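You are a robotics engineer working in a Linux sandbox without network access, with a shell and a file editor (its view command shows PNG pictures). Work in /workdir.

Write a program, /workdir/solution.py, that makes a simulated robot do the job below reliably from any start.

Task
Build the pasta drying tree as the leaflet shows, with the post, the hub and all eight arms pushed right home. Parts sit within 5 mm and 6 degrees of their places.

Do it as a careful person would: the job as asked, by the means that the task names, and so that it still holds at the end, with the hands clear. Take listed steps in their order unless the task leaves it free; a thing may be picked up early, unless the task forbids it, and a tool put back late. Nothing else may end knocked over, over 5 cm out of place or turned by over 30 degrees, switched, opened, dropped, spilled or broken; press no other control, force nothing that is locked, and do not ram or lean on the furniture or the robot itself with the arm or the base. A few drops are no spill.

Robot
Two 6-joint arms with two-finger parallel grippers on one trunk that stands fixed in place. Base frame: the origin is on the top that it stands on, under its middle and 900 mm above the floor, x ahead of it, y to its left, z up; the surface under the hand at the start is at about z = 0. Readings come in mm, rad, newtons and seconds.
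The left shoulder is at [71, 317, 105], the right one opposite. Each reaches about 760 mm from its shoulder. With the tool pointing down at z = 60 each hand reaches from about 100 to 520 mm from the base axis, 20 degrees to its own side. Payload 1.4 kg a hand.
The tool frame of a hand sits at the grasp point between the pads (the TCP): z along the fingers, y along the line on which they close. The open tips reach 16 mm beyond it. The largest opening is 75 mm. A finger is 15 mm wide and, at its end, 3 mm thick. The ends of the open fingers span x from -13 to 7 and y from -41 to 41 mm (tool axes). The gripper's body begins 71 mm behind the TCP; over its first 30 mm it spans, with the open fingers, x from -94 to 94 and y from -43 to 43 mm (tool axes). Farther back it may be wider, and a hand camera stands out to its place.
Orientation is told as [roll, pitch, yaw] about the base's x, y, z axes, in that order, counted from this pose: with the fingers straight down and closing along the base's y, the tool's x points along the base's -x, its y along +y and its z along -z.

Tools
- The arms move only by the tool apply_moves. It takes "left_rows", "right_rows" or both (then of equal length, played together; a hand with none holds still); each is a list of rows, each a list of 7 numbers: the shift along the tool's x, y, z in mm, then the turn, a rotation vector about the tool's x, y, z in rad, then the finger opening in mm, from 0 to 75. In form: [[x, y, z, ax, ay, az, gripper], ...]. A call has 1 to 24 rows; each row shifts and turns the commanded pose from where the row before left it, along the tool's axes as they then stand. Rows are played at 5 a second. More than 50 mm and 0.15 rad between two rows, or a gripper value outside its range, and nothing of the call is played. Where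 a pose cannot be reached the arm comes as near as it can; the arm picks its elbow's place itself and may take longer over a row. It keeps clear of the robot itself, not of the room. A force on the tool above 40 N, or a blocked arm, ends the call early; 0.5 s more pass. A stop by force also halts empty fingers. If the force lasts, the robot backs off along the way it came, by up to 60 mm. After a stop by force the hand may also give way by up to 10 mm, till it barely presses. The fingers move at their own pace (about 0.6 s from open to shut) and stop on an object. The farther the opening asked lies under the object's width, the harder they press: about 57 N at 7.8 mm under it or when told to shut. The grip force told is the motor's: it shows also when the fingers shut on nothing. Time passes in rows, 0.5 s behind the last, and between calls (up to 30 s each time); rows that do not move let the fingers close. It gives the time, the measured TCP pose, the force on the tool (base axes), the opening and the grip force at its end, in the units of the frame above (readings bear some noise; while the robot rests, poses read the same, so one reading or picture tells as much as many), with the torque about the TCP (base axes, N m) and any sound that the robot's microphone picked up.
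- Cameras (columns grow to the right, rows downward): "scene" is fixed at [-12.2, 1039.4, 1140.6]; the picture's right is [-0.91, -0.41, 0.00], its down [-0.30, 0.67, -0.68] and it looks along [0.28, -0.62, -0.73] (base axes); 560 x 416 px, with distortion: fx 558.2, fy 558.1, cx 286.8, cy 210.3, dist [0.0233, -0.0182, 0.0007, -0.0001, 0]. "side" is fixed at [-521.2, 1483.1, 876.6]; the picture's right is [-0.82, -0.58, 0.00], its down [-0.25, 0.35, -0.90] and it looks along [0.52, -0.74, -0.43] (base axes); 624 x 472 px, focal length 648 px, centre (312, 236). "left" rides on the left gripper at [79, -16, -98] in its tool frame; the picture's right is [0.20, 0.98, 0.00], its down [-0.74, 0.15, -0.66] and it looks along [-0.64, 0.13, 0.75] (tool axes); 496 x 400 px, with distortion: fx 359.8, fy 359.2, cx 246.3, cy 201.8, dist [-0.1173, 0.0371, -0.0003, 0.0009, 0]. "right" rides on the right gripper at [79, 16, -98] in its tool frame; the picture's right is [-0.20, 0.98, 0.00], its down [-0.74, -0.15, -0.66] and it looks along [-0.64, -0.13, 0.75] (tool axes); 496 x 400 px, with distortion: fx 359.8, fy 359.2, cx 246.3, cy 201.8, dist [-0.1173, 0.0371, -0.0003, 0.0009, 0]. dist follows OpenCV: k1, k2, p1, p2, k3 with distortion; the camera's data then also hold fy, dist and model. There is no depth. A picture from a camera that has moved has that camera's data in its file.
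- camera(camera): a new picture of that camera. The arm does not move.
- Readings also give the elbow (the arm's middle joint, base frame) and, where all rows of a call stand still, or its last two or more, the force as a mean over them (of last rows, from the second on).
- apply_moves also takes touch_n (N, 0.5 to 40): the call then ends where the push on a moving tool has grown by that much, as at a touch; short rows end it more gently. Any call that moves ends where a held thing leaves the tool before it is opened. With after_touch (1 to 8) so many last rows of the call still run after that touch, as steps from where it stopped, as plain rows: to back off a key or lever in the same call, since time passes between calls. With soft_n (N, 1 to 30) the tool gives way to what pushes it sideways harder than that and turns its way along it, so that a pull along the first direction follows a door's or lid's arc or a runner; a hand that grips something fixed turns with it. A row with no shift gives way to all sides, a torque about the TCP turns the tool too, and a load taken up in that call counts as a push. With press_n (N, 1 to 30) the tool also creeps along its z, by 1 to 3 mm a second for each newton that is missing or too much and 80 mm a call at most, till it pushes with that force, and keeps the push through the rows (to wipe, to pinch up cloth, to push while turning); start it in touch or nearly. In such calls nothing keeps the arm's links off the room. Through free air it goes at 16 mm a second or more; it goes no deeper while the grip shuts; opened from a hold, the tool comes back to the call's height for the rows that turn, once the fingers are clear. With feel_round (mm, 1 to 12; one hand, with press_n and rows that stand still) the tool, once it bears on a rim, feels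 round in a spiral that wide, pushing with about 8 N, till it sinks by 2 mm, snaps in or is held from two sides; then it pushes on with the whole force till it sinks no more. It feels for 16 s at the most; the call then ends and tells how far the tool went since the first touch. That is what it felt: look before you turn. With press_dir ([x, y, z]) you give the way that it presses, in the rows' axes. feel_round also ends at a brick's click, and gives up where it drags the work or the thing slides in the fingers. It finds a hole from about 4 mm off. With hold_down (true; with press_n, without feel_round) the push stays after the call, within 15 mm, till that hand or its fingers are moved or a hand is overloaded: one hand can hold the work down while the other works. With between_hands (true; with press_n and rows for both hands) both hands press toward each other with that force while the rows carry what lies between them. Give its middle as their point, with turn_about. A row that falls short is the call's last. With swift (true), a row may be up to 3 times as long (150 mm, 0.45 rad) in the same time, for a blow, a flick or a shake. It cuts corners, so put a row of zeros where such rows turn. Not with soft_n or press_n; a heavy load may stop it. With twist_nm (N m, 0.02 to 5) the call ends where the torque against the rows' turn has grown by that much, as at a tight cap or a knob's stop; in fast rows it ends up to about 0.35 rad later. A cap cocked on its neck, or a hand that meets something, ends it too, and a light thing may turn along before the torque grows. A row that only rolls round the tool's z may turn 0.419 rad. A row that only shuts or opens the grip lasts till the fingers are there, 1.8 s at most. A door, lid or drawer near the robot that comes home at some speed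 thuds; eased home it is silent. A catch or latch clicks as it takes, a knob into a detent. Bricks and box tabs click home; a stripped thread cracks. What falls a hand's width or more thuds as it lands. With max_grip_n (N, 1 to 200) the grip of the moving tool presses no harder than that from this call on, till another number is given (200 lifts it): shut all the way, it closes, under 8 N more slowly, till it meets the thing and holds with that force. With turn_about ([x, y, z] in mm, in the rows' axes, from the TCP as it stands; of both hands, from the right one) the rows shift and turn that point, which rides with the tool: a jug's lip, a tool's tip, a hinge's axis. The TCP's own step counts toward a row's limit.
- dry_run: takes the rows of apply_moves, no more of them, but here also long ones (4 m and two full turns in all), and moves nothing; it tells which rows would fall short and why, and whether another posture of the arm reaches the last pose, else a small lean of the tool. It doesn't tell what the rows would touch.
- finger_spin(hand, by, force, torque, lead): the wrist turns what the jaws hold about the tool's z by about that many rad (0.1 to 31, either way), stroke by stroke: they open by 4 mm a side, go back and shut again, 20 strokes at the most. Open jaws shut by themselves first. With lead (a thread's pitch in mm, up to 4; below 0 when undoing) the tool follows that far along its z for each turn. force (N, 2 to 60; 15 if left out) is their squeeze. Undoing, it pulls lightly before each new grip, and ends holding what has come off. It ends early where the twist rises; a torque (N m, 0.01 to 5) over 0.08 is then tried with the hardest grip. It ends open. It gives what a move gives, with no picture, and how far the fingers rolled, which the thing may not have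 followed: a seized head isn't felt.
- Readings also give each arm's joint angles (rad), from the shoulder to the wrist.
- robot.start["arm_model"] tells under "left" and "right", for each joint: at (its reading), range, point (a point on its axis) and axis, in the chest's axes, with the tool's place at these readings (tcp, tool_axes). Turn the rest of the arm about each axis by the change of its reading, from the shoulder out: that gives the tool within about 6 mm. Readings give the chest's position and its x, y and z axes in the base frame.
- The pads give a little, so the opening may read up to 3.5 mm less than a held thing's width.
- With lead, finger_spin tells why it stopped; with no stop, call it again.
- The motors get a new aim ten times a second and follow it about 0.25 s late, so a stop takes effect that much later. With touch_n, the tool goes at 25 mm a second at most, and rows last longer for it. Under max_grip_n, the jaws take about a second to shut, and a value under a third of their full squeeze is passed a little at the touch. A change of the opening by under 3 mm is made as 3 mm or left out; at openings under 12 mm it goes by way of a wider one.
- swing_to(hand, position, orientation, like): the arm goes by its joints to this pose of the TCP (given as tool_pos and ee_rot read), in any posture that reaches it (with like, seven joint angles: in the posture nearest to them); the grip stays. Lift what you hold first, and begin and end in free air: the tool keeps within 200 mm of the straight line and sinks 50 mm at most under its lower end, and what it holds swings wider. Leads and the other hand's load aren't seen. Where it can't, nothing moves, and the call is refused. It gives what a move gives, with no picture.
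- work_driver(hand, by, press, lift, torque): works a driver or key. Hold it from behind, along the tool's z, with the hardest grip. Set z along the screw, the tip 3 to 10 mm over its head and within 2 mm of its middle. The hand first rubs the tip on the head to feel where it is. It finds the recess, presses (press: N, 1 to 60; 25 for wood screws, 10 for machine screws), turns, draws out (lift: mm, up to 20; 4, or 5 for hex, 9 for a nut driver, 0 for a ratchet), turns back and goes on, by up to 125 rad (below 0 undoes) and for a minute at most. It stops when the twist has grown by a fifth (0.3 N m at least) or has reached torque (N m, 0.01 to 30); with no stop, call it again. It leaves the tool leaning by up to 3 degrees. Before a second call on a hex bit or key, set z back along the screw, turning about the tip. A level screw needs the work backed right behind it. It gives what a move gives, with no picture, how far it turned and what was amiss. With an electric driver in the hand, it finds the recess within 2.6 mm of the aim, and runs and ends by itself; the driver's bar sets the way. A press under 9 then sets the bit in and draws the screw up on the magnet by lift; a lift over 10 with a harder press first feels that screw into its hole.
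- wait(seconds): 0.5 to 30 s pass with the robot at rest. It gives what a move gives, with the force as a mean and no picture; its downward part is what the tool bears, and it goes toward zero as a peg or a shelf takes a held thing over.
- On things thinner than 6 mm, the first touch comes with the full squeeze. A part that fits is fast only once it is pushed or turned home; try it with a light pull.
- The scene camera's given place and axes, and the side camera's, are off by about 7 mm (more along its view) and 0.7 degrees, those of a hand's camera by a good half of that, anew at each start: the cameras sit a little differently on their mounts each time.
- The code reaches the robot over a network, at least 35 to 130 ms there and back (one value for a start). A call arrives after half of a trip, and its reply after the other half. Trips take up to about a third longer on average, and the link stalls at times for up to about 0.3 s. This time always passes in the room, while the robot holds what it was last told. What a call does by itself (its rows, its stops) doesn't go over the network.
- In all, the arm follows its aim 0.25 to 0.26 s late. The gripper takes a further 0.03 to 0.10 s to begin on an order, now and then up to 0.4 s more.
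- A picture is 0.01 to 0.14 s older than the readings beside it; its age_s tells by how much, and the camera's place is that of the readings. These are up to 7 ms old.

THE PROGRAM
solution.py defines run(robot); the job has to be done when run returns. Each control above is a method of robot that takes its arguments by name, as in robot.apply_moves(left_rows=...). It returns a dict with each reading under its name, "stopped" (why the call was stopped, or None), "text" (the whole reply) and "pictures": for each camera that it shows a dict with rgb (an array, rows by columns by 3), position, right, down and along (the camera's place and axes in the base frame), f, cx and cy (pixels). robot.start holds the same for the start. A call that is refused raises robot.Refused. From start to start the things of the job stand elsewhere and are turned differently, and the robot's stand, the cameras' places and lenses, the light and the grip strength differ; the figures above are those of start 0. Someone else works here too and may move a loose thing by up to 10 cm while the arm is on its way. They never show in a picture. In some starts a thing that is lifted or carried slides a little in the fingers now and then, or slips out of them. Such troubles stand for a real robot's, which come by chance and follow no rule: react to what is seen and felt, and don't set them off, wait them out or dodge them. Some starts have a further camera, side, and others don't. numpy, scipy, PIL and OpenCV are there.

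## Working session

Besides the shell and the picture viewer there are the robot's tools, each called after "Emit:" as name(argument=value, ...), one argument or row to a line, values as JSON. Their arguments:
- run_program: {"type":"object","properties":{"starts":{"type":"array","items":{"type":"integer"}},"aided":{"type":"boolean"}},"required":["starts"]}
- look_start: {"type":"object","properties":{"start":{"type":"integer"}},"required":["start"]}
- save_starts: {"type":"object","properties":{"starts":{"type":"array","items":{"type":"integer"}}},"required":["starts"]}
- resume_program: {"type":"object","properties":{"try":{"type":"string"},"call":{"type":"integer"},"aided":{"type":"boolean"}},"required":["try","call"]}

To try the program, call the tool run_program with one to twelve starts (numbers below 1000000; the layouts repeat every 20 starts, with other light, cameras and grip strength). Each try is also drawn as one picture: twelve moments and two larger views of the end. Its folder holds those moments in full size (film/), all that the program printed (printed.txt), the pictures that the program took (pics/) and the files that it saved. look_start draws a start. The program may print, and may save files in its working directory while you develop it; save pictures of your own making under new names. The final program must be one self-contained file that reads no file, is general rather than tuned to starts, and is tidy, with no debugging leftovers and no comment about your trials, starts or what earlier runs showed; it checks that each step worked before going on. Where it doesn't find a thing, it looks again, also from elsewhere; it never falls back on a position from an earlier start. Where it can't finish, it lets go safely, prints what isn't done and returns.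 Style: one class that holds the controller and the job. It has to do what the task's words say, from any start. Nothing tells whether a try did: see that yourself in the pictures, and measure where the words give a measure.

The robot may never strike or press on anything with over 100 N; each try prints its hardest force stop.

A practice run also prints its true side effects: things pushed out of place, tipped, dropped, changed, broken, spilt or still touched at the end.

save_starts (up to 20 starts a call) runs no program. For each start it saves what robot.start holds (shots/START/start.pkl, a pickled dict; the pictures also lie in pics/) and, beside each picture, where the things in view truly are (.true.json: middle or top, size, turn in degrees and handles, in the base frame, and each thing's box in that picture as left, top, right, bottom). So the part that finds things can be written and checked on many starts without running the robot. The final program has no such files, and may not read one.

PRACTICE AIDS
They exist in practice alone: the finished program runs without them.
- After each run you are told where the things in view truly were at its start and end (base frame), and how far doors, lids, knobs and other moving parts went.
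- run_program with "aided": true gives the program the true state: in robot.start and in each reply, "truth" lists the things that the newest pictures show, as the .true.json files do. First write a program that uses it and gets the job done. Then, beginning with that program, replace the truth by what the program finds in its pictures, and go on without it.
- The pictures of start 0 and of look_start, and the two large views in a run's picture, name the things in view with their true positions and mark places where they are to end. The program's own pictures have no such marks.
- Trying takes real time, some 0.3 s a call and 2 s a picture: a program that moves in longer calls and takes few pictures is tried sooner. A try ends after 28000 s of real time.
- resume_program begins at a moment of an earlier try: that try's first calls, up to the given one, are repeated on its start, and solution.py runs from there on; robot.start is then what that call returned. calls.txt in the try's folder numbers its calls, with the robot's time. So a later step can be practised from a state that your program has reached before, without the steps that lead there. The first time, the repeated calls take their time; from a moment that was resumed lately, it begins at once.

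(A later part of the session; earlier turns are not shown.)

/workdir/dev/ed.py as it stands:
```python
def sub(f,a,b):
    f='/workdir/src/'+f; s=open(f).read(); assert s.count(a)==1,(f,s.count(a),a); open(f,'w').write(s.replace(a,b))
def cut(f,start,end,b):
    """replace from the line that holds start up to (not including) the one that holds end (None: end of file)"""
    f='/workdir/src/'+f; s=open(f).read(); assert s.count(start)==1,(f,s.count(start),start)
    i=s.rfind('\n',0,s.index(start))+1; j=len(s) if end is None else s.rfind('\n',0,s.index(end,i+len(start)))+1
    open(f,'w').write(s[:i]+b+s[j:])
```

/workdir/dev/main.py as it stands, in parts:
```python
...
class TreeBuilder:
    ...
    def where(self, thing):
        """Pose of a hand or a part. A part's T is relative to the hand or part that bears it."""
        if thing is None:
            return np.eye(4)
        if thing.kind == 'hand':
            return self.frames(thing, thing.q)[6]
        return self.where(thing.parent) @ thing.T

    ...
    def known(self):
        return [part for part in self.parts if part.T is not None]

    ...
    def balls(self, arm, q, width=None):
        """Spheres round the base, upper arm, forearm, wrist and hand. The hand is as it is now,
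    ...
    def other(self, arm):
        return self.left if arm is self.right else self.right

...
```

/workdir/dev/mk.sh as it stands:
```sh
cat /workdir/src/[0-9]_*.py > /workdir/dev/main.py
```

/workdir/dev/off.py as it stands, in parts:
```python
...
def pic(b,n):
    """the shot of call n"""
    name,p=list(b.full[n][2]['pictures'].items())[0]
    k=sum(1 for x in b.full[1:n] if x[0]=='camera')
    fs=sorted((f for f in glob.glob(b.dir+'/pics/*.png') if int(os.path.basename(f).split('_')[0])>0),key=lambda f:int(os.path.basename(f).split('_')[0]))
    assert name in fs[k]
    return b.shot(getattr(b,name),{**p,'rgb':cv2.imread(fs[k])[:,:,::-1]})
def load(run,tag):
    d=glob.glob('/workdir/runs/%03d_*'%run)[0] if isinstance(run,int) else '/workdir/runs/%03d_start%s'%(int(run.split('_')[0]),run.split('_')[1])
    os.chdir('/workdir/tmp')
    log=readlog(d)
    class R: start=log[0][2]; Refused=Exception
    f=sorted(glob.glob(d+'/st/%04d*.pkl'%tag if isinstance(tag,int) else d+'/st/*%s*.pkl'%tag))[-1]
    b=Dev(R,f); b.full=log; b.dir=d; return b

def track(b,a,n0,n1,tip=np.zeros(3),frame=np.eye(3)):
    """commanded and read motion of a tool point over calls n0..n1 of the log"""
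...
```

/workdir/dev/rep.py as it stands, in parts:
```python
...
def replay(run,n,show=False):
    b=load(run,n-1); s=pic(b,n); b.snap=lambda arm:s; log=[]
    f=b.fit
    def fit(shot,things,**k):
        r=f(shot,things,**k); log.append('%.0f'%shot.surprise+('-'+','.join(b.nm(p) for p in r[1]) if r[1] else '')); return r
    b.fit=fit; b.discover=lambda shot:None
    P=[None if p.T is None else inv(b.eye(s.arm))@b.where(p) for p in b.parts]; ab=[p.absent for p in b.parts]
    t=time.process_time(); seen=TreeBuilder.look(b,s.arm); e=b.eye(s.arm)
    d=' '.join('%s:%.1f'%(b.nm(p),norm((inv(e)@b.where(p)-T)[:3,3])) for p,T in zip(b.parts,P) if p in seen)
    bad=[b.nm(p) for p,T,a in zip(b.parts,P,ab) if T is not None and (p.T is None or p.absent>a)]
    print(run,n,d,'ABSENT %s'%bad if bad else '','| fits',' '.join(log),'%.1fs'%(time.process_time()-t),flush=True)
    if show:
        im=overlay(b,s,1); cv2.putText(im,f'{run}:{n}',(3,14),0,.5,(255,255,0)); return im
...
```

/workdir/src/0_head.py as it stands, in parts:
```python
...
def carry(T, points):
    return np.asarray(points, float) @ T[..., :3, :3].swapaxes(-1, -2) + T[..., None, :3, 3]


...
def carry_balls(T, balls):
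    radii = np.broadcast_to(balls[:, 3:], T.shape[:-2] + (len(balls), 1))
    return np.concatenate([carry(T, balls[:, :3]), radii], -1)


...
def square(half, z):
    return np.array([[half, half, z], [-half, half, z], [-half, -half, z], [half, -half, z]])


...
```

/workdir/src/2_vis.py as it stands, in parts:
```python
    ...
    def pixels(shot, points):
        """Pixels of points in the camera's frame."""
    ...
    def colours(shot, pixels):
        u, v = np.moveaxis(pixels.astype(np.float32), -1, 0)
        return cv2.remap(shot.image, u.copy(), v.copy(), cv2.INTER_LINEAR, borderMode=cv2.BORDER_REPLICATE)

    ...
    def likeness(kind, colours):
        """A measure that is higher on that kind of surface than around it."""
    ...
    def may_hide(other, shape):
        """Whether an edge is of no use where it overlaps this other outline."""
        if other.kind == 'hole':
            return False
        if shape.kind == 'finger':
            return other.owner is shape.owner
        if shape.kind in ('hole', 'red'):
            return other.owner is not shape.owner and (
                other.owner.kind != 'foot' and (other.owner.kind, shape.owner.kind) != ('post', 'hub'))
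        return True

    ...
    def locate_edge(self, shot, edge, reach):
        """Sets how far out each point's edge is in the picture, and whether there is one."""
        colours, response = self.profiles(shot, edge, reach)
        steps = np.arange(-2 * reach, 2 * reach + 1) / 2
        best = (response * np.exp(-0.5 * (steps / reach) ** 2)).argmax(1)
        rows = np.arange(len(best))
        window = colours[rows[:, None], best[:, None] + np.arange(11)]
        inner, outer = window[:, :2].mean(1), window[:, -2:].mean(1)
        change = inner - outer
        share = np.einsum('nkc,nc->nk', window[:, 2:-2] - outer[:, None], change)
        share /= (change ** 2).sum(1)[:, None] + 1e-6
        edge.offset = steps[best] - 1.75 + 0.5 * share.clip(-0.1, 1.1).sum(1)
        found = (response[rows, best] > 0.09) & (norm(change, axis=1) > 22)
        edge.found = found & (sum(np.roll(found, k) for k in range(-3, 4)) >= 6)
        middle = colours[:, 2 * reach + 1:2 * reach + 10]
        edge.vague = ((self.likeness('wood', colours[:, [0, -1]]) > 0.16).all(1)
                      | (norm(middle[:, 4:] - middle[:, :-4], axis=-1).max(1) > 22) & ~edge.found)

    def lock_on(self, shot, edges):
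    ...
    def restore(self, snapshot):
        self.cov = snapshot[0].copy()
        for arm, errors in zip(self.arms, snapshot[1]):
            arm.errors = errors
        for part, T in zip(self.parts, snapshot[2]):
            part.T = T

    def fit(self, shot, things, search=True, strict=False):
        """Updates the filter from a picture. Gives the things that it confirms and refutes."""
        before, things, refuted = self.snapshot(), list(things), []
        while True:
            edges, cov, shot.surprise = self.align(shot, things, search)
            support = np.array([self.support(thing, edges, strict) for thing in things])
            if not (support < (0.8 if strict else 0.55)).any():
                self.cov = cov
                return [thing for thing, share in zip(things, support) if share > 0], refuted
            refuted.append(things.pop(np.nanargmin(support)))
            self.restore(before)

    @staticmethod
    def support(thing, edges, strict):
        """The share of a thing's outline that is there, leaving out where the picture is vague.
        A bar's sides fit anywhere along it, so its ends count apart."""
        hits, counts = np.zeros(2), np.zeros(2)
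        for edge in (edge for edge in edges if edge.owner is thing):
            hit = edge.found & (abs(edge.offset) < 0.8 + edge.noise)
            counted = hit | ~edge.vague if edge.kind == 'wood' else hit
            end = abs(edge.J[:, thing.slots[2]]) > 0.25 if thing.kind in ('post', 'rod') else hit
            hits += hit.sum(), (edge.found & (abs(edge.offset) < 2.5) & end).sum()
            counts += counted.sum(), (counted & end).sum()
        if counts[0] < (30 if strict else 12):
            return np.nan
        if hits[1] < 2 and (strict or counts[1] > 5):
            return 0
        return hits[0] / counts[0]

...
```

View /workdir/tmp/m.png

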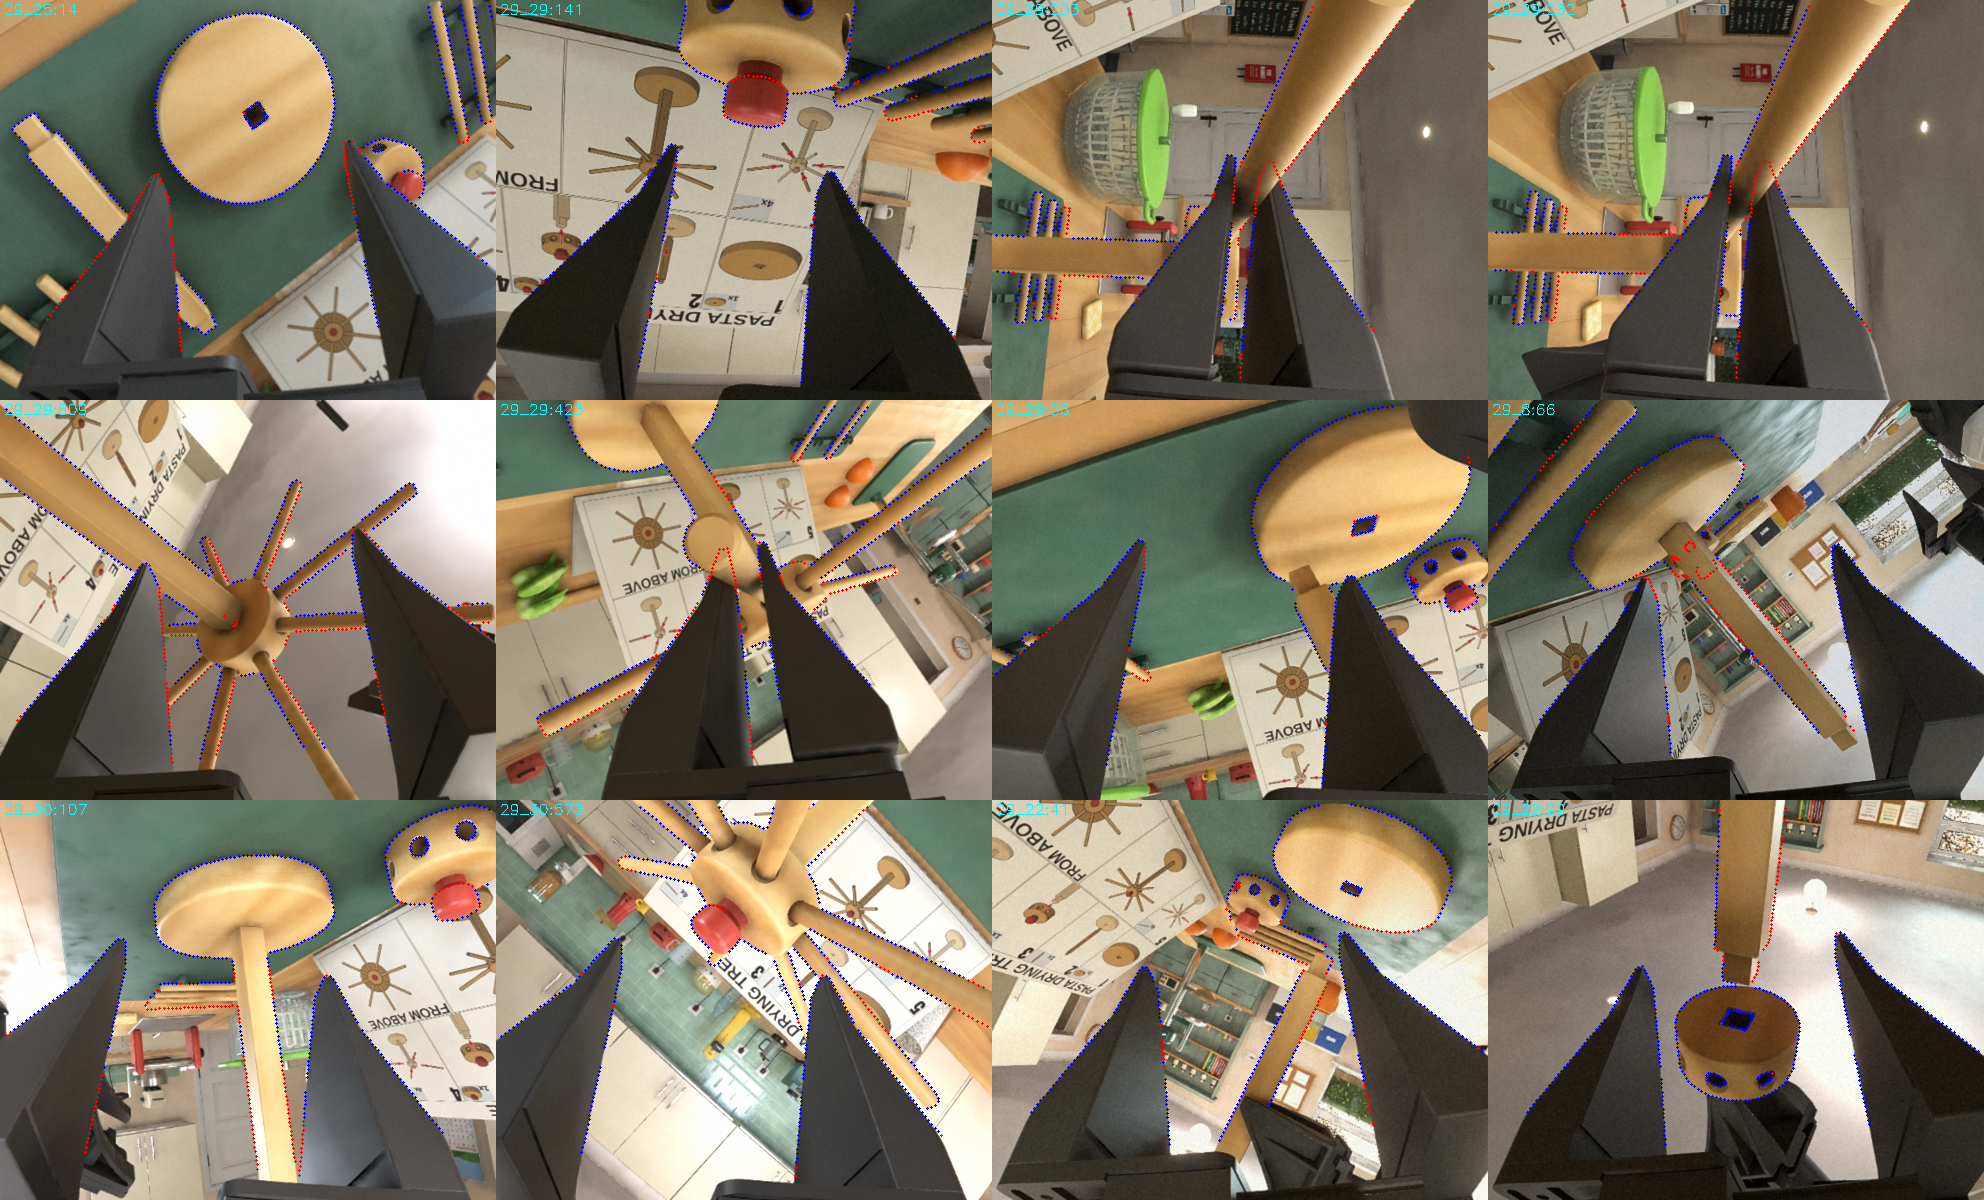

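```bash
cd /workdir/dev; cat > e1.py <<'E'
from ed import *
V='2_vis.py'
sub(V,"""        middle = colours[:, 2 * reach + 1:2 * reach + 10]
        edge.vague = ((self.likeness('wood', colours[:, [0, -1]]) > 0.16).all(1)
                      | (norm(middle[:, 4:] - middle[:, :-4], axis=-1).max(1) > 22) & ~edge.found)
""","""        edge.wooden = (self.likeness('wood', colours[:, [0, -1]]) > 0.16).all(1)
        middle = colours[:, 2 * reach + 1:2 * reach + 10]
        edge.pale = np.where(edge.found, (edge.offset < 0) & (outer.sum(1) > inner.sum(1)),
                             norm(middle[:, 4:] - middle[:, :-4], axis=-1).max(1) > 22)
""")
sub(V,"counted = hit | ~edge.vague if edge.kind == 'wood' else hit","counted = hit | ~(edge.wooden | edge.pale & (not strict)) & (edge.kind == 'wood')")
sub(V,"""that is there, leaving out where the picture is vague.
        A bar's sides fit anywhere along it, so its ends count apart.""","""that is there, leaving out wood seen against wood or
        paled by glare. A bar's sides fit anywhere along it, so its ends count apart.""")
sub(V,"""            if not (support < (0.8 if strict else 0.55)).any():
                self.cov = cov
                return [thing for thing, share in zip(things, support) if share > 0], refuted
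            refuted.append(things.pop(np.nanargmin(support)))
            self.restore(before)
""","""            bad = support < (0.8 if strict else 0.55)
            if not bad.any():
                self.cov = cov
                return [thing for thing, share in zip(things, support) if share > 0], refuted
            if (support > 0.8).sum() < 2:  # the fit as a whole is in doubt
                bad = support == np.nanmin(support)
            refuted += [thing for thing, out in zip(things, bad) if out]
            things = [thing for thing in things if thing not in refuted]
            self.restore(before)
""")
sub(V,"""            return other.owner is not shape.owner and (
                other.owner.kind != 'foot' and (other.owner.kind, shape.owner.kind) != ('post', 'hub'))
""","""            under = other.owner.kind == 'foot' or other.owner.kind == 'post' and shape.owner.parent
            return other.owner is not shape.owner and not under
""")
E
python e1.py && sh mk.sh && (OMP_NUM_THREADS=1 python rep.py 29_8:all > ../tmp/r8.txt & OMP_NUM_THREADS=1 python rep.py 29_29:all > ../tmp/r29.txt; wait); cat ../tmp/r8.txt ../tmp/r29.txt | grep -E -- "-|fits [0-9]{2}" | cut -c1-200; cat ../tmp/r8.txt ../tmp/r29.txt | awk '{gsub("s","",$NF); t+=$NF} END {print NR,t/NR}'
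```

```text
29_8 36 foot:4.9 post:3.7 hub:5.9 rod3:3.8 rod7:8.5 rod8:9.1 rod9:8.9  | fits 15 1.2s
29_8 66 foot:7.8 post:8.2 rod3:9.5 rod7:1.0 rod8:0.9  | fits 6-rod3 4 2.4s
29_8 68 foot:4.0 post:2.9 hub:5.5  | fits 18 1.0s
29_8 72 foot:0.8 post:0.8 hub:0.9 rod7:2.4 rod8:0.9  | fits 13 1.1s
29_8 159 post:0.8 hub:0.6 rod7:1.3 rod8:2.1 rod9:2.4 rod10:3.1  | fits 11 0.7s
29_8 183 post:1.7 hub:1.7 rod7:1.8  | fits 14 0.7s
29_8 211 post:1.9 hub:2.2 rod7:3.9 rod8:2.3  | fits 16 0.9s
29_8 249 post:3.4 hub:3.9 rod5:2.5 rod8:4.6  | fits 36 0.9s
29_8 255 rod3:1.7 rod4:1.7 rod5:1.6  | fits 13 0.8s
29_8 264 post:2.3 hub:2.7 rod5:2.5 rod7:2.8 rod8:2.2  | fits 12 1.8s
29_8 268 foot:2.6 post:2.4 hub:2.3 rod5:2.6 rod8:1.9  | fits 11 1.0s
29_8 294 foot:1.4 hub:1.6 rod6:0.5 rod8:1.8  | fits 10 1.1s
29_8 297 hub:2.6 rod6:5.1  | fits 11 0.7s
29_8 303 foot:2.8 hub:1.7 rod6:1.0 rod8:1.6  | fits 33 0.8s
29_8 334 post:0.9 hub:1.1 rod7:2.1 rod8:1.0 rod9:2.5  | fits 26 0.7s
29_8 337 hub:1.0 rod5:1.6 rod7:0.9  | fits 12 0.7s
29_8 365 foot:0.8 hub:0.7 rod6:0.8 rod7:1.2 rod8:1.0 rod9:1.5  | fits 14 1.1s
29_8 370 hub:0.7 rod7:0.8 rod8:0.5 rod9:1.5  | fits 15 1.0s
29_8 388 foot:2.1 post:1.6 hub:1.4 rod3:2.5 rod4:3.0 rod5:1.8 rod6:2.7 rod7:1.2 rod8:1.0 rod9:1.1  | fits 13 1.1s
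29_8 393 post:2.1 hub:2.3 rod3:2.5 rod5:1.8 rod6:2.3 rod7:2.3 rod8:2.2 rod9:2.1  | fits 36 0.8s
29_8 412 post:1.1 hub:0.6 rod5:1.3 rod7:0.7  | fits 15 0.6s
29_8 418 post:1.0 hub:1.1 rod3:1.1 rod5:0.6 rod7:1.0 rod9:1.0  | fits 12 0.7s
29_8 477 foot:0.6 post:0.8 hub:1.0 rod3:2.0 rod4:0.6 rod5:1.2 rod6:1.0 rod10:0.9  | fits 3-rod3 2 3.0s
29_8 483 foot:1.6 post:1.6 hub:1.6 rod3:3.1 rod4:1.6 rod5:1.4 rod6:2.2 rod10:1.6  | fits 10 0.9s
29_8 505 foot:1.1 hub:1.1 rod3:1.2 rod4:1.2 rod5:1.0 rod6:1.0 rod7:1.2 rod8:1.2 rod9:1.6 rod10:3.5  | fits 8-rod10 4 2.8s
29_8 515 hub:1.3 rod3:1.4 rod4:1.1 rod5:1.3 rod7:1.6  | fits 10 1.0s
29_8 519 foot:1.5 hub:2.1 rod3:2.3 rod4:1.6 rod5:2.0  | fits 17 0.9s
29_29 31 foot:1.0 rod6:0.9 ABSENT ['post'] | fits 1-post 0-post 1.9s
29_29 44 post:1.2 rod6:1.1 rod7:1.0 ABSENT ['foot'] | fits 4-foot 0-foot 1.8s
29_29 58 foot:37.9 post:1.3 hub:2.8  | fits 4-foot 37 2.5s
29_29 64 foot:2.0 post:1.1 hub:2.1 rod3:2.3 rod6:2.1 rod7:2.3  | fits 12 1.3s
29_29 72 foot:3.0 post:1.7 hub:5.2 rod3:5.7 rod4:6.0 rod5:6.4  | fits 11 1.2s
29_29 132 foot:9.9 post:9.6 rod6:1.1 rod7:1.1  | fits 12 1.1s
29_29 141 hub:1.6 rod3:1.8 rod4:1.9 ABSENT ['rod5'] | fits 3-rod5 0-rod5 2.0s
29_29 143 hub:0.9 rod3:0.9 ABSENT ['rod4'] | fits 3-rod4 0-rod4 1.9s
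29_29 206 foot:1.1 post:0.8 hub:0.6 rod3:1.5 rod5:1.2 rod6:1.2  | fits 2-rod5 0 1.6s
29_29 228 post:2.1 hub:2.1 rod6:2.5  | fits 11 0.5s
29_29 241 foot:0.5 hub:0.3 rod6:0.5 ABSENT ['rod3'] | fits 2-rod3 0-rod3 2.3s
29_29 244 foot:1.7 post:1.4 hub:1.2 rod6:1.0 ABSENT ['rod10'] | fits 5-rod10 0-rod10 1.7s
29_29 269 rod10:5.2  | fits 14 0.4s
29_29 285 foot:1.2 post:1.2 rod3:1.6 rod4:2.0 rod5:4.1 rod7:3.7  | fits 12 1.2s
29_29 293 foot:0.1 hub:0.0 rod7:0.3 ABSENT ['rod8'] | fits 1-rod8 0-rod8 2.0s
29_29 317 foot:2.9 post:2.8 hub:2.9 rod7:2.2  | fits 10 0.5s
29_29 325 rod3:1.5 rod4:2.1 rod5:1.3 rod10:1.1  | fits 24 0.6s
29_29 327 rod3:1.2 rod4:1.2 rod5:1.1 ABSENT ['rod10'] | fits 9-rod10 0-rod10 1.2s
29_29 332 rod3:0.7 rod5:0.5  | fits 1-rod3 0 1.5s
29_29 427 foot:1.8 post:1.4 hub:1.1 rod3:1.1 rod4:1.7 rod5:1.6 rod6:1.1 rod7:1.2 rod8:1.1 rod10:0.9  | fits 10 0.7s
29_29 430 foot:1.2 post:1.0 hub:0.7 rod3:0.5 rod4:1.4 rod5:1.3 rod6:0.7 rod7:0.8 rod8:0.5 rod10:1.0  | fits 40 0.7s
29_29 447 foot:1.1 post:0.7 hub:0.6 rod3:1.3 rod4:0.9 rod5:0.9 rod6:0.6 rod7:0.9 rod8:1.3  | fits 12 0.8s
29_29 451 post:1.8 hub:2.0 rod3:0.7 rod4:2.9 rod5:2.6 rod7:1.5 rod8:1.1 rod10:1.8  | fits 14 0.7s
29_29 471 foot:2.5 hub:2.3 rod3:2.2 rod5:2.0 rod7:1.8 rod10:2.5  | fits 13 0.9s
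29_29 515 foot:0.8 post:0.7 hub:0.9 rod3:0.8 rod6:0.9 rod7:1.1 rod8:0.9  | fits 12 1.1s
29_29 565 foot:1.6 post:1.6 rod3:3.0 rod4:1.5 rod5:2.1 rod6:3.3 rod9:1.9  | fits 12 1.1s
29_29 570 foot:0.3 hub:0.3 rod3:0.3 rod4:1.0 rod5:0.4 rod6:1.0 rod7:0.2 rod9:0.2 rod10:0.4  | fits 11 1.0s
29_29 571 foot:1.1 post:0.9 hub:0.8 rod3:0.4 rod4:0.6 rod5:0.6 rod6:0.4 rod7:0.9 rod8:2.9  | fits 13 1.2s
29_29 592 hub:0.4 rod3:0.3 rod4:0.4 rod5:0.5 rod6:0.1 rod10:0.7  | fits 13 0.9s
29_29 594 post:1.7 hub:1.7 rod3:2.4 rod7:1.7 rod8:1.7  | fits 17 1.3s
29_29 597 foot:2.5 hub:2.0 rod3:1.3 rod4:1.2 rod8:1.9 rod9:3.3  | fits 15 1.2s
295 0.874915
```

```bash
cd /workdir/dev; sed -i 's/b.fit=fit; b.discover=lambda shot:None/b.fit=fit; b.discover=lambda shot:None; b.forget=lambda part:None/' rep.py; python rep.py 29_29:241,244,293,327 | cut -c1-150
```

```text
29_29 241 foot:0.5 hub:0.3 rod6:0.5 ABSENT ['rod3'] | fits 2-rod3 0-rod3 4.1s
29_29 244 foot:1.7 post:1.4 hub:1.2 rod6:1.0 ABSENT ['rod10'] | fits 5-rod10 0-rod10 2.8s
29_29 293 foot:0.1 hub:0.0 rod7:0.3 ABSENT ['rod8'] | fits 1-rod8 0-rod8 3.3s
29_29 327 rod3:1.2 rod4:1.2 rod5:1.1 ABSENT ['rod10'] | fits 9-rod10 0-rod10 3.4s
```

View /workdir/tmp/m.png

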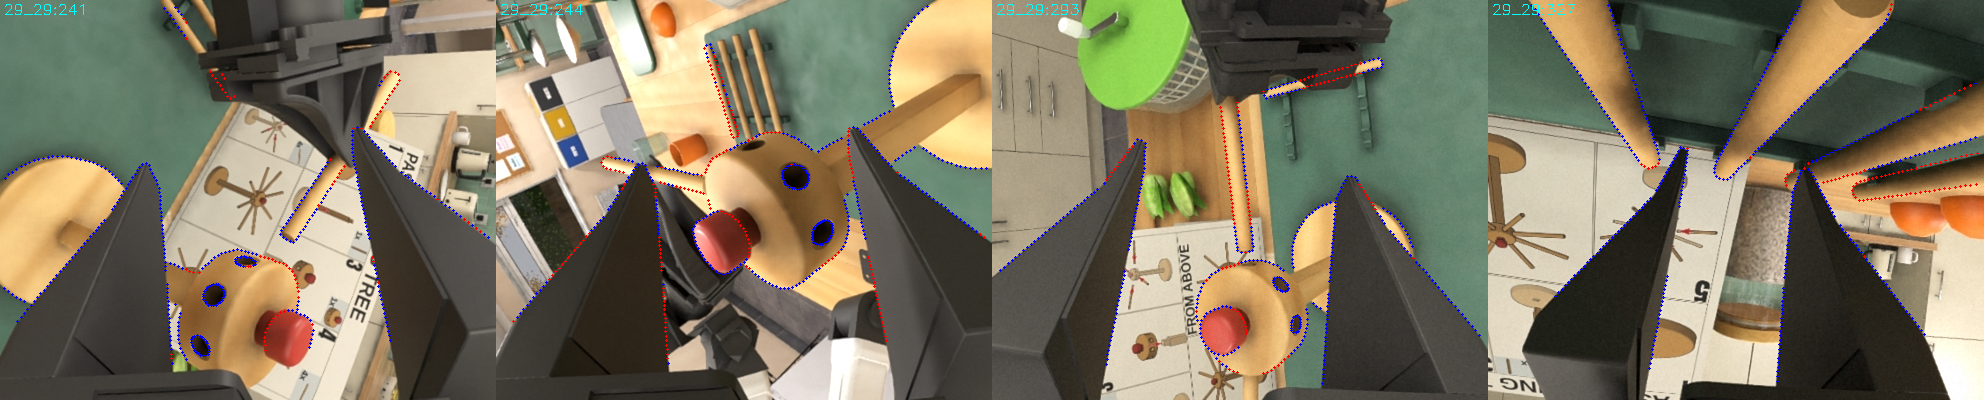

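```bash
cd /workdir/dev; cat > an8.py <<'E'
from off import *
ims=[]
for run,n in (('29_29',241),('29_29',293),('29_29',222)):
    b=load(run,n-1); s=pic(b,n); b.fit(s,b.known()); o=b.other(s.arm)
    im=cv2.resize(np.clip(255*(s.image[:,:,::-1]/255)**0.6,0,255).astype(np.uint8),None,fx=2,fy=2,interpolation=cv2.INTER_CUBIC)
    V=inv(b.eye(s.arm))
    for x in carry_balls(V,b.balls(o,o.q,o.width)[4]):
        if x[2]>30: p=b.pixels(s,x[:3]); cv2.circle(im,tuple((2*p).round().astype(int)),int(2*s.f*x[3]/norm(x[:3])),(0,255,255),1)
    T=V@b.where(o)
    for z in (-71,-101):
        P=2*b.pixels(s,carry(T,square(1,z)*[54,66,1]-40*X)); cv2.polylines(im,[P.round().astype(np.int32)],True,(0,0,255) if z==-71 else (255,0,0),1)
    print(o.width)
    ims.append(im[:400,300:950])
cv2.imwrite('/workdir/tmp/m.png',np.hstack(ims))
E
python an8.py
```

```text
10.7
10.7
10.7
```

View /workdir/tmp/m.png

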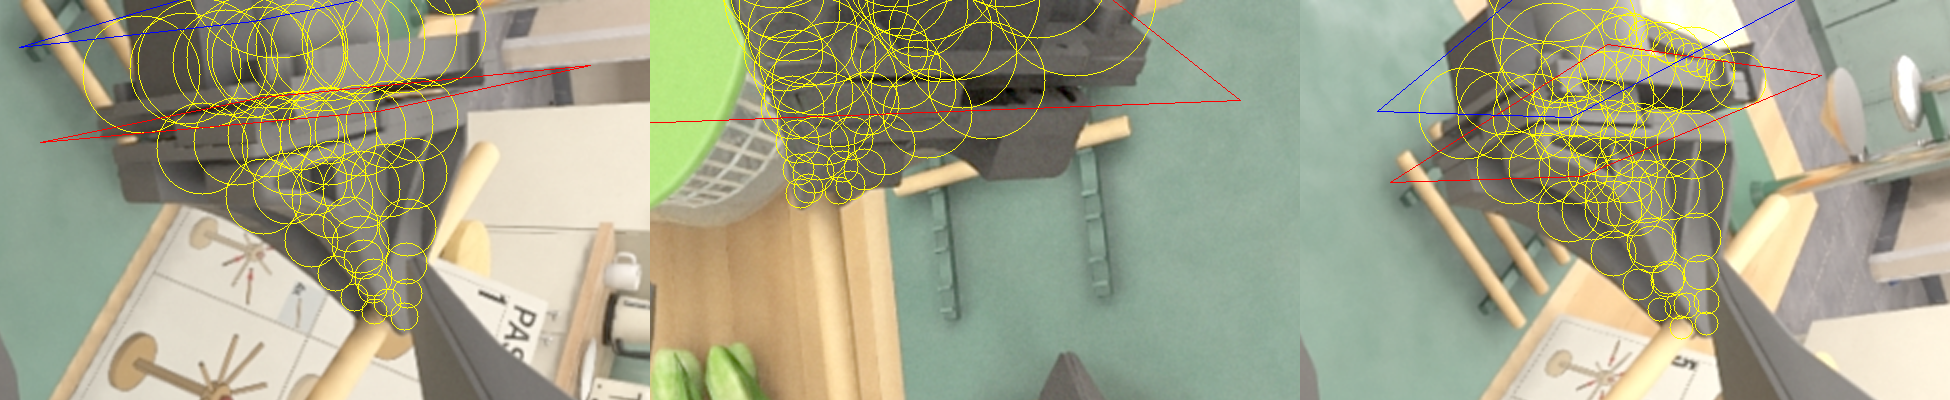

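```bash
cd /workdir; sed -n 10,48p runs/029_start29/out.txt | cut -c1-170; echo; sed -n 10,44p runs/029_start30/out.txt | cut -c1-170; cat runs/029_start29/printed.txt | head -20 | cut -c1-200
```

```text
== mark 26 job t 80.1
job post 1 [309.11 119.56  21.09] place 0 right [ 6.5  0.  30. ] [-0.92  0.   -0.38] -0.92 19.8
look 31 r foot:1.0 rod6:0.9 LOST ['post']  chi 1/7.0 1.7s
   TRUE new place drying tree post [358.0, 100.0, 20.0] -90.0 90
Setback: the post has been moved.
== mark 32 job t 99.9
look 34 l foot:0.8 post:new hub:0.7   chi 1/5.1 1.3s
job post 1 [356.59  99.52  20.28] place 0 right [ 6.5  0.  30. ] [-0.87  0.   -0.5 ] -0.87 17.2
look 42 r foot:0.3 post:1.4 rod6:0.6 rod7:0.7   chi 1/10.2 0.8s
look 44 r post:1.2 rod6:1.1 rod7:1.0 LOST ['foot']  chi 4/5.4 1.9s
look 49 r post:0.8 rod6:1.0 rod7:0.9   chi 3/7.4 0.9s
look 51 l foot:new hub:0.9 rod3:0.7 rod4:0.7 rod5:0.8 rod10:1.9   chi 1/9.5 1.9s
   seat room 66.35289023460945
look 54 r post:0.3 hub:2.4 rod3:2.6 rod4:2.7 rod5:3.0 rod10:4.5   chi 8/8.9 0.7s
   TRUE new place drying tree foot [251.0, 297.0, 21.0] -96.0 0
look 58 l foot:37.9 post:1.3 hub:2.8   chi 39429/-13.3 2.0s
Setback: the foot has been moved.
== mark 59 job t 194.7
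   seat room 49.93488661199297
look 62 r post:0.1 hub:2.4 rod3:2.6 rod4:2.8 rod5:3.0   chi 8/7.7 0.8s
look 64 l foot:2.0 post:1.1 hub:2.1 rod3:2.3 rod6:2.2 rod7:2.3   chi 12/13.0 1.2s
   sight [ 0.75 -0.64 -0.19] 1 1.32 [-10.9  -39.02  33.82]
look 67 l foot:0.8 post:0.8 rod6:0.8   chi 1/7.2 0.9s
   sight [ 0.05 -0.99 -0.11] 2 0.96 [-10.49 -38.97  33.6 ]
look 69 l foot:0.3 post:0.2 hub:0.3 rod3:0.4   chi 2/7.3 0.9s
   sight [-0.73 -0.19 -0.65] 3 0.79 [ -9.98 -38.76  33.6 ]
look 72 l foot:3.0 post:1.7 hub:5.2 rod3:5.7 rod4:6.0 rod5:6.4   chi 11/8.9 1.1s
   sight [ 0.9  -0.32 -0.29] 4 0.74 [ -9.88 -39.06  33.2 ]
look 77 l foot:0.1 post:0.2 hub:0.2 rod3:0.2 rod4:0.2 rod5:0.2   chi 2/7.7 1.0s
look 78 r post:0.2 rod4:2.5 rod5:2.6   chi 4/4.0 0.8s
   ready [-0.31 -0.14 23.84]
         [('post', [252.0, 296.0, 170.0], 177.0, 0), ('foot', [251.0, 297.0, 21.0], -96.0, 0)]
   lag [ 0.52 10.22 20.29] [ 0.9   9.85 20.12] True True
         [('post', [251.0, 302.0, 164.0], 177.0, 2), ('foot', [251.0, 297.0, 21.0], -96.0, 0)]
   lag [ 1.35 13.4  20.39] [ 1.89 13.32 20.18] True True
         [('post', [252.0, 305.0, 164.0], 177.0, 3), ('foot', [251.0, 297.0, 21.0], -96.0, 0)]
   seat room 49.34048667263209
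look 92 r post:0.3 hub:1.6 rod3:1.8 rod4:2.0 rod5:2.0   chi 2/6.9 0.8s
look 94 l foot:0.9 post:0.8 hub:0.7 rod3:0.7   chi 1/9.0 1.0s

look 28 l foot:0.4 hub:0.7 rod3:0.7 rod4:0.9 rod5:0.6 rod6:0.8   chi 2/10.1 1.2s
look 30 l foot:0.5 hub:0.5 rod3:0.5 rod5:0.6   chi 1/7.3 1.2s
look 33 l foot:0.2 hub:0.1 rod3:0.7 rod5:0.6 rod6:1.0   chi 4/8.0 1.4s
look 35 l foot:1.2 post:1.1 hub:1.4   chi 3/7.1 1.2s
look 38 r rod8:4.5 rod9:4.0 rod10:new   chi 3/5.2 1.5s
== mark 39 job t 122.2
job post 1 [356.28  23.21  20.48] place 0 left [  6.5   0.  -30. ] [-0.79  0.   -0.61] 0.79 19.4
look 43 l foot:1.6 post:2.1 rod7:2.7 rod8:3.3   chi 4/8.3 0.8s
look 45 l foot:0.7 post:0.8 rod7:1.0 rod8:1.0   chi 3/6.2 0.9s
   ! 49 stopped in row 5 (left hand): the held thing left the tool; the commanded pose is now the measured one {'stopped in row 5 (left hand)': 'the held thing left the t
Setback: the move was stopped: stopped in row 5 (left hand): the held thing left the tool; the commanded pose is now the measured one.
== mark 50 job t 142.8
look 53 l foot:0.5 post:new rod7:0.5 rod8:0.4 rod9:1.1 rod10:3.2   chi 3/10.0 1.4s
job post 1 [357.2   23.39  20.76] place 0 left [  6.5   0.  -30. ] [-0.79  0.   -0.61] 0.79 20.2
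look 59 l foot:0.5 post:0.4 rod7:0.6 rod8:0.7   chi 1/6.6 0.8s
look 61 l foot:0.5 post:0.6 rod7:0.5   chi 2/5.8 0.8s
look 66 l foot:0.4 post:0.3 rod7:0.5 rod8:0.5   chi 1/6.9 0.8s
   seat room 33.995427945006185
look 68 l foot:0.6 post:0.1   chi 0/5.5 0.9s
look 71 r foot:2.7 post:3.2 hub:3.3 rod5:3.4   chi 4/8.7 1.1s
   sight [ 0.54  0.79 -0.28] 1 0.84 [ 0.49  3.49 91.98]
look 74 r foot:2.4 post:2.1 hub:3.2 rod3:3.9 rod4:5.2 rod5:3.6 rod6:4.3   chi 14/9.8 1.0s
   sight [-0.5   0.73 -0.46] 2 0.37 [ 0.41  3.3  91.9 ]
look 78 r foot:0.1 post:0.2 hub:0.1 rod3:0.1 rod4:0.2 rod5:0.1 rod6:0.1   chi 2/6.9 1.0s
look 79 l foot:0.8 post:0.2   chi 2/4.0 0.8s
   ready [-0.08  0.57 23.17]
         [('post', [325.0, 171.0, 171.0], 1.0, 1), ('foot', [325.0, 170.0, 21.0], -90.0, 0)]
   lag [ 1.   -0.5  16.49] [ 0.53 -6.17 14.4 ] True True
         [('post', [325.0, 168.0, 158.0], 1.0, 2), ('foot', [325.0, 163.0, 21.0], -90.0, 0)]
   lag [ 0.77 -0.26  9.55] [ 0.09 -3.03  8.83] True True
         [('post', [324.0, 170.0, 152.0], 0.0, 1), ('foot', [325.0, 168.0, 21.0], -90.0, 0)]
   lag [ 0.86 -1.29  2.11] [ 0.15 -4.53  0.18] True True
         [('post', [325.0, 170.0, 144.0], 1.0, 2), ('foot', [325.0, 167.0, 21.0], -90.0, 0)]
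== mark 96 job t 255.0
look 97 r    chi 0/0.0 0.0s
Setback: the post has been moved.
Setback: the foot has been moved.
Setback: the rod or its place has shifted.
Setback: the rod or its place has shifted.
real 1717 s, cpu 455 s
```

```bash
cd /workdir/dev; cat > an8.py <<'E'
from off import *
b=load('29_29',77); a=b.right
print(np.degrees(a.q),np.degrees(a.limits),np.degrees(a.trim))
tip=carry(b.post.T,[-130*Z])[0]
track(b,a,77,90,tip)
b=load('29_29',53); print(np.degrees(b.right.q), np.degrees(b.right.goal),np.degrees(b.right.sent))
b=load('29_29',61); print(np.degrees(b.right.q), np.degrees(b.right.goal),np.degrees(b.right.sent))
E
python an8.py; sed -n 49,75p ../runs/029_start29/out.txt | cut -c1-150
```

```text
[ 68.46 -48.99  35.47  43.91  16.27  -8.  ] [[-148.   -178.01    8.    -74.25  -88.   -118.  ]
 [ 173.     27.99  161.26  101.75   88.    118.  ]] [ 0.01 -0.15 -0.41 -0.76  0.15  0.33]
   sight [ 0.66 -0.7  -0.27] 1 1.25 [-12.62 -37.92  34.11]
look 96 l foot:1.0 post:0.7 hub:0.9 rod3:0.9   chi 4/7.6 1.0s
   sight [ 0.71 -0.7  -0.08] 2 1.16 [-12.83 -37.88  33.64]
   sight [ 0.71 -0.7  -0.08] 2 1.16 [-12.83 -37.88  33.64]
look 98 l foot:0.5 post:1.0 hub:0.7   chi 2/7.4 1.0s
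   sight [ 0.74 -0.61 -0.29] 3 1.0 [-12.88 -38.39  32.92]
look 101 l foot:0.6 post:0.3 hub:0.9   chi 4/7.0 0.8s
   sight [-0.73 -0.46 -0.5 ] 4 0.77 [-12.7  -38.04  32.6 ]
look 107 l foot:0.2 post:0.6 hub:0.2   chi 3/5.5 0.9s
look 108 r post:0.1   chi 1/3.2 0.7s
   ready [-0.28  0.41 23.48]
         [('post', [251.0, 296.0, 173.0], 176.0, 0), ('foot', [251.0, 297.0, 21.0], -96.0, 0)]
   lag [0.73 0.19 6.47] [1.3  1.11 6.67] False True
         [('post', [251.0, 299.0, 149.0], 176.0, 0), ('foot', [251.0, 298.0, 21.0], -96.0, 0)]
   lag [ 0.16 -0.08 -0.29] [ 0.49  1.16 -0.08] False True
         [('post', [250.0, 297.0, 144.0], 176.0, 1), ('foot', [251.0, 298.0, 21.0], -96.0, 0)]
== mark 128 job t 368.1
look 129 l    chi 0/1.8 0.4s
   TRUE new place drying tree foot [353.0, 205.0, 21.0] -94.0 0
look 132 r foot:9.9 post:9.6 rod6:1.1 rod7:1.1   chi 12/11.6 1.0s
look 134 l foot:1.2 post:1.1 hub:2.0 rod3:2.3   chi 4/6.7 0.9s
look 136 r foot:2.4 post:1.4 hub:3.2 rod3:3.5 rod10:4.3   chi 7/7.1 1.0s
   inspect 0 4 0.4 0.64 0
         [('post', [353.0, 205.0, 144.0], 176.0, 0), ('foot', [353.0, 205.0, 21.0], -94.0, 0)]
== mark 136 job t 383.5
job hub 2 [389.64 414.88   8.33] place 1 left [ 0.  0. 53.] [ 0.76  0.1  -0.64] -0.77 36.3
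look 141 l hub:1.6 rod3:1.8 rod4:1.9 LOST ['rod5']  chi 3/4.8 2.3sTraceback (most recent call last):
  File "/workdir/dev/an8.py", line 5, in <module>
    track(b,a,77,90,tip)
    ~~~~~^^^^^^^^^^^^^^^
  File "/workdir/dev/off.py", line 28, in track
    P0=carry(b.reading(b.full[n0][2],a.name),[tip])[0]
             ~~~~~~~~~^^^^^^^^^^^^^^^^^^^^^^
  File "/workdir/dev/main.py", line 238, in reading
    turn = Rotation.from_euler('xyz', reply[name + '_ee_rot']).as_matrix()
                                      ~~~~~^^^^^^^^^^^^^^^^^^
KeyError: 'right_ee_rot'
```

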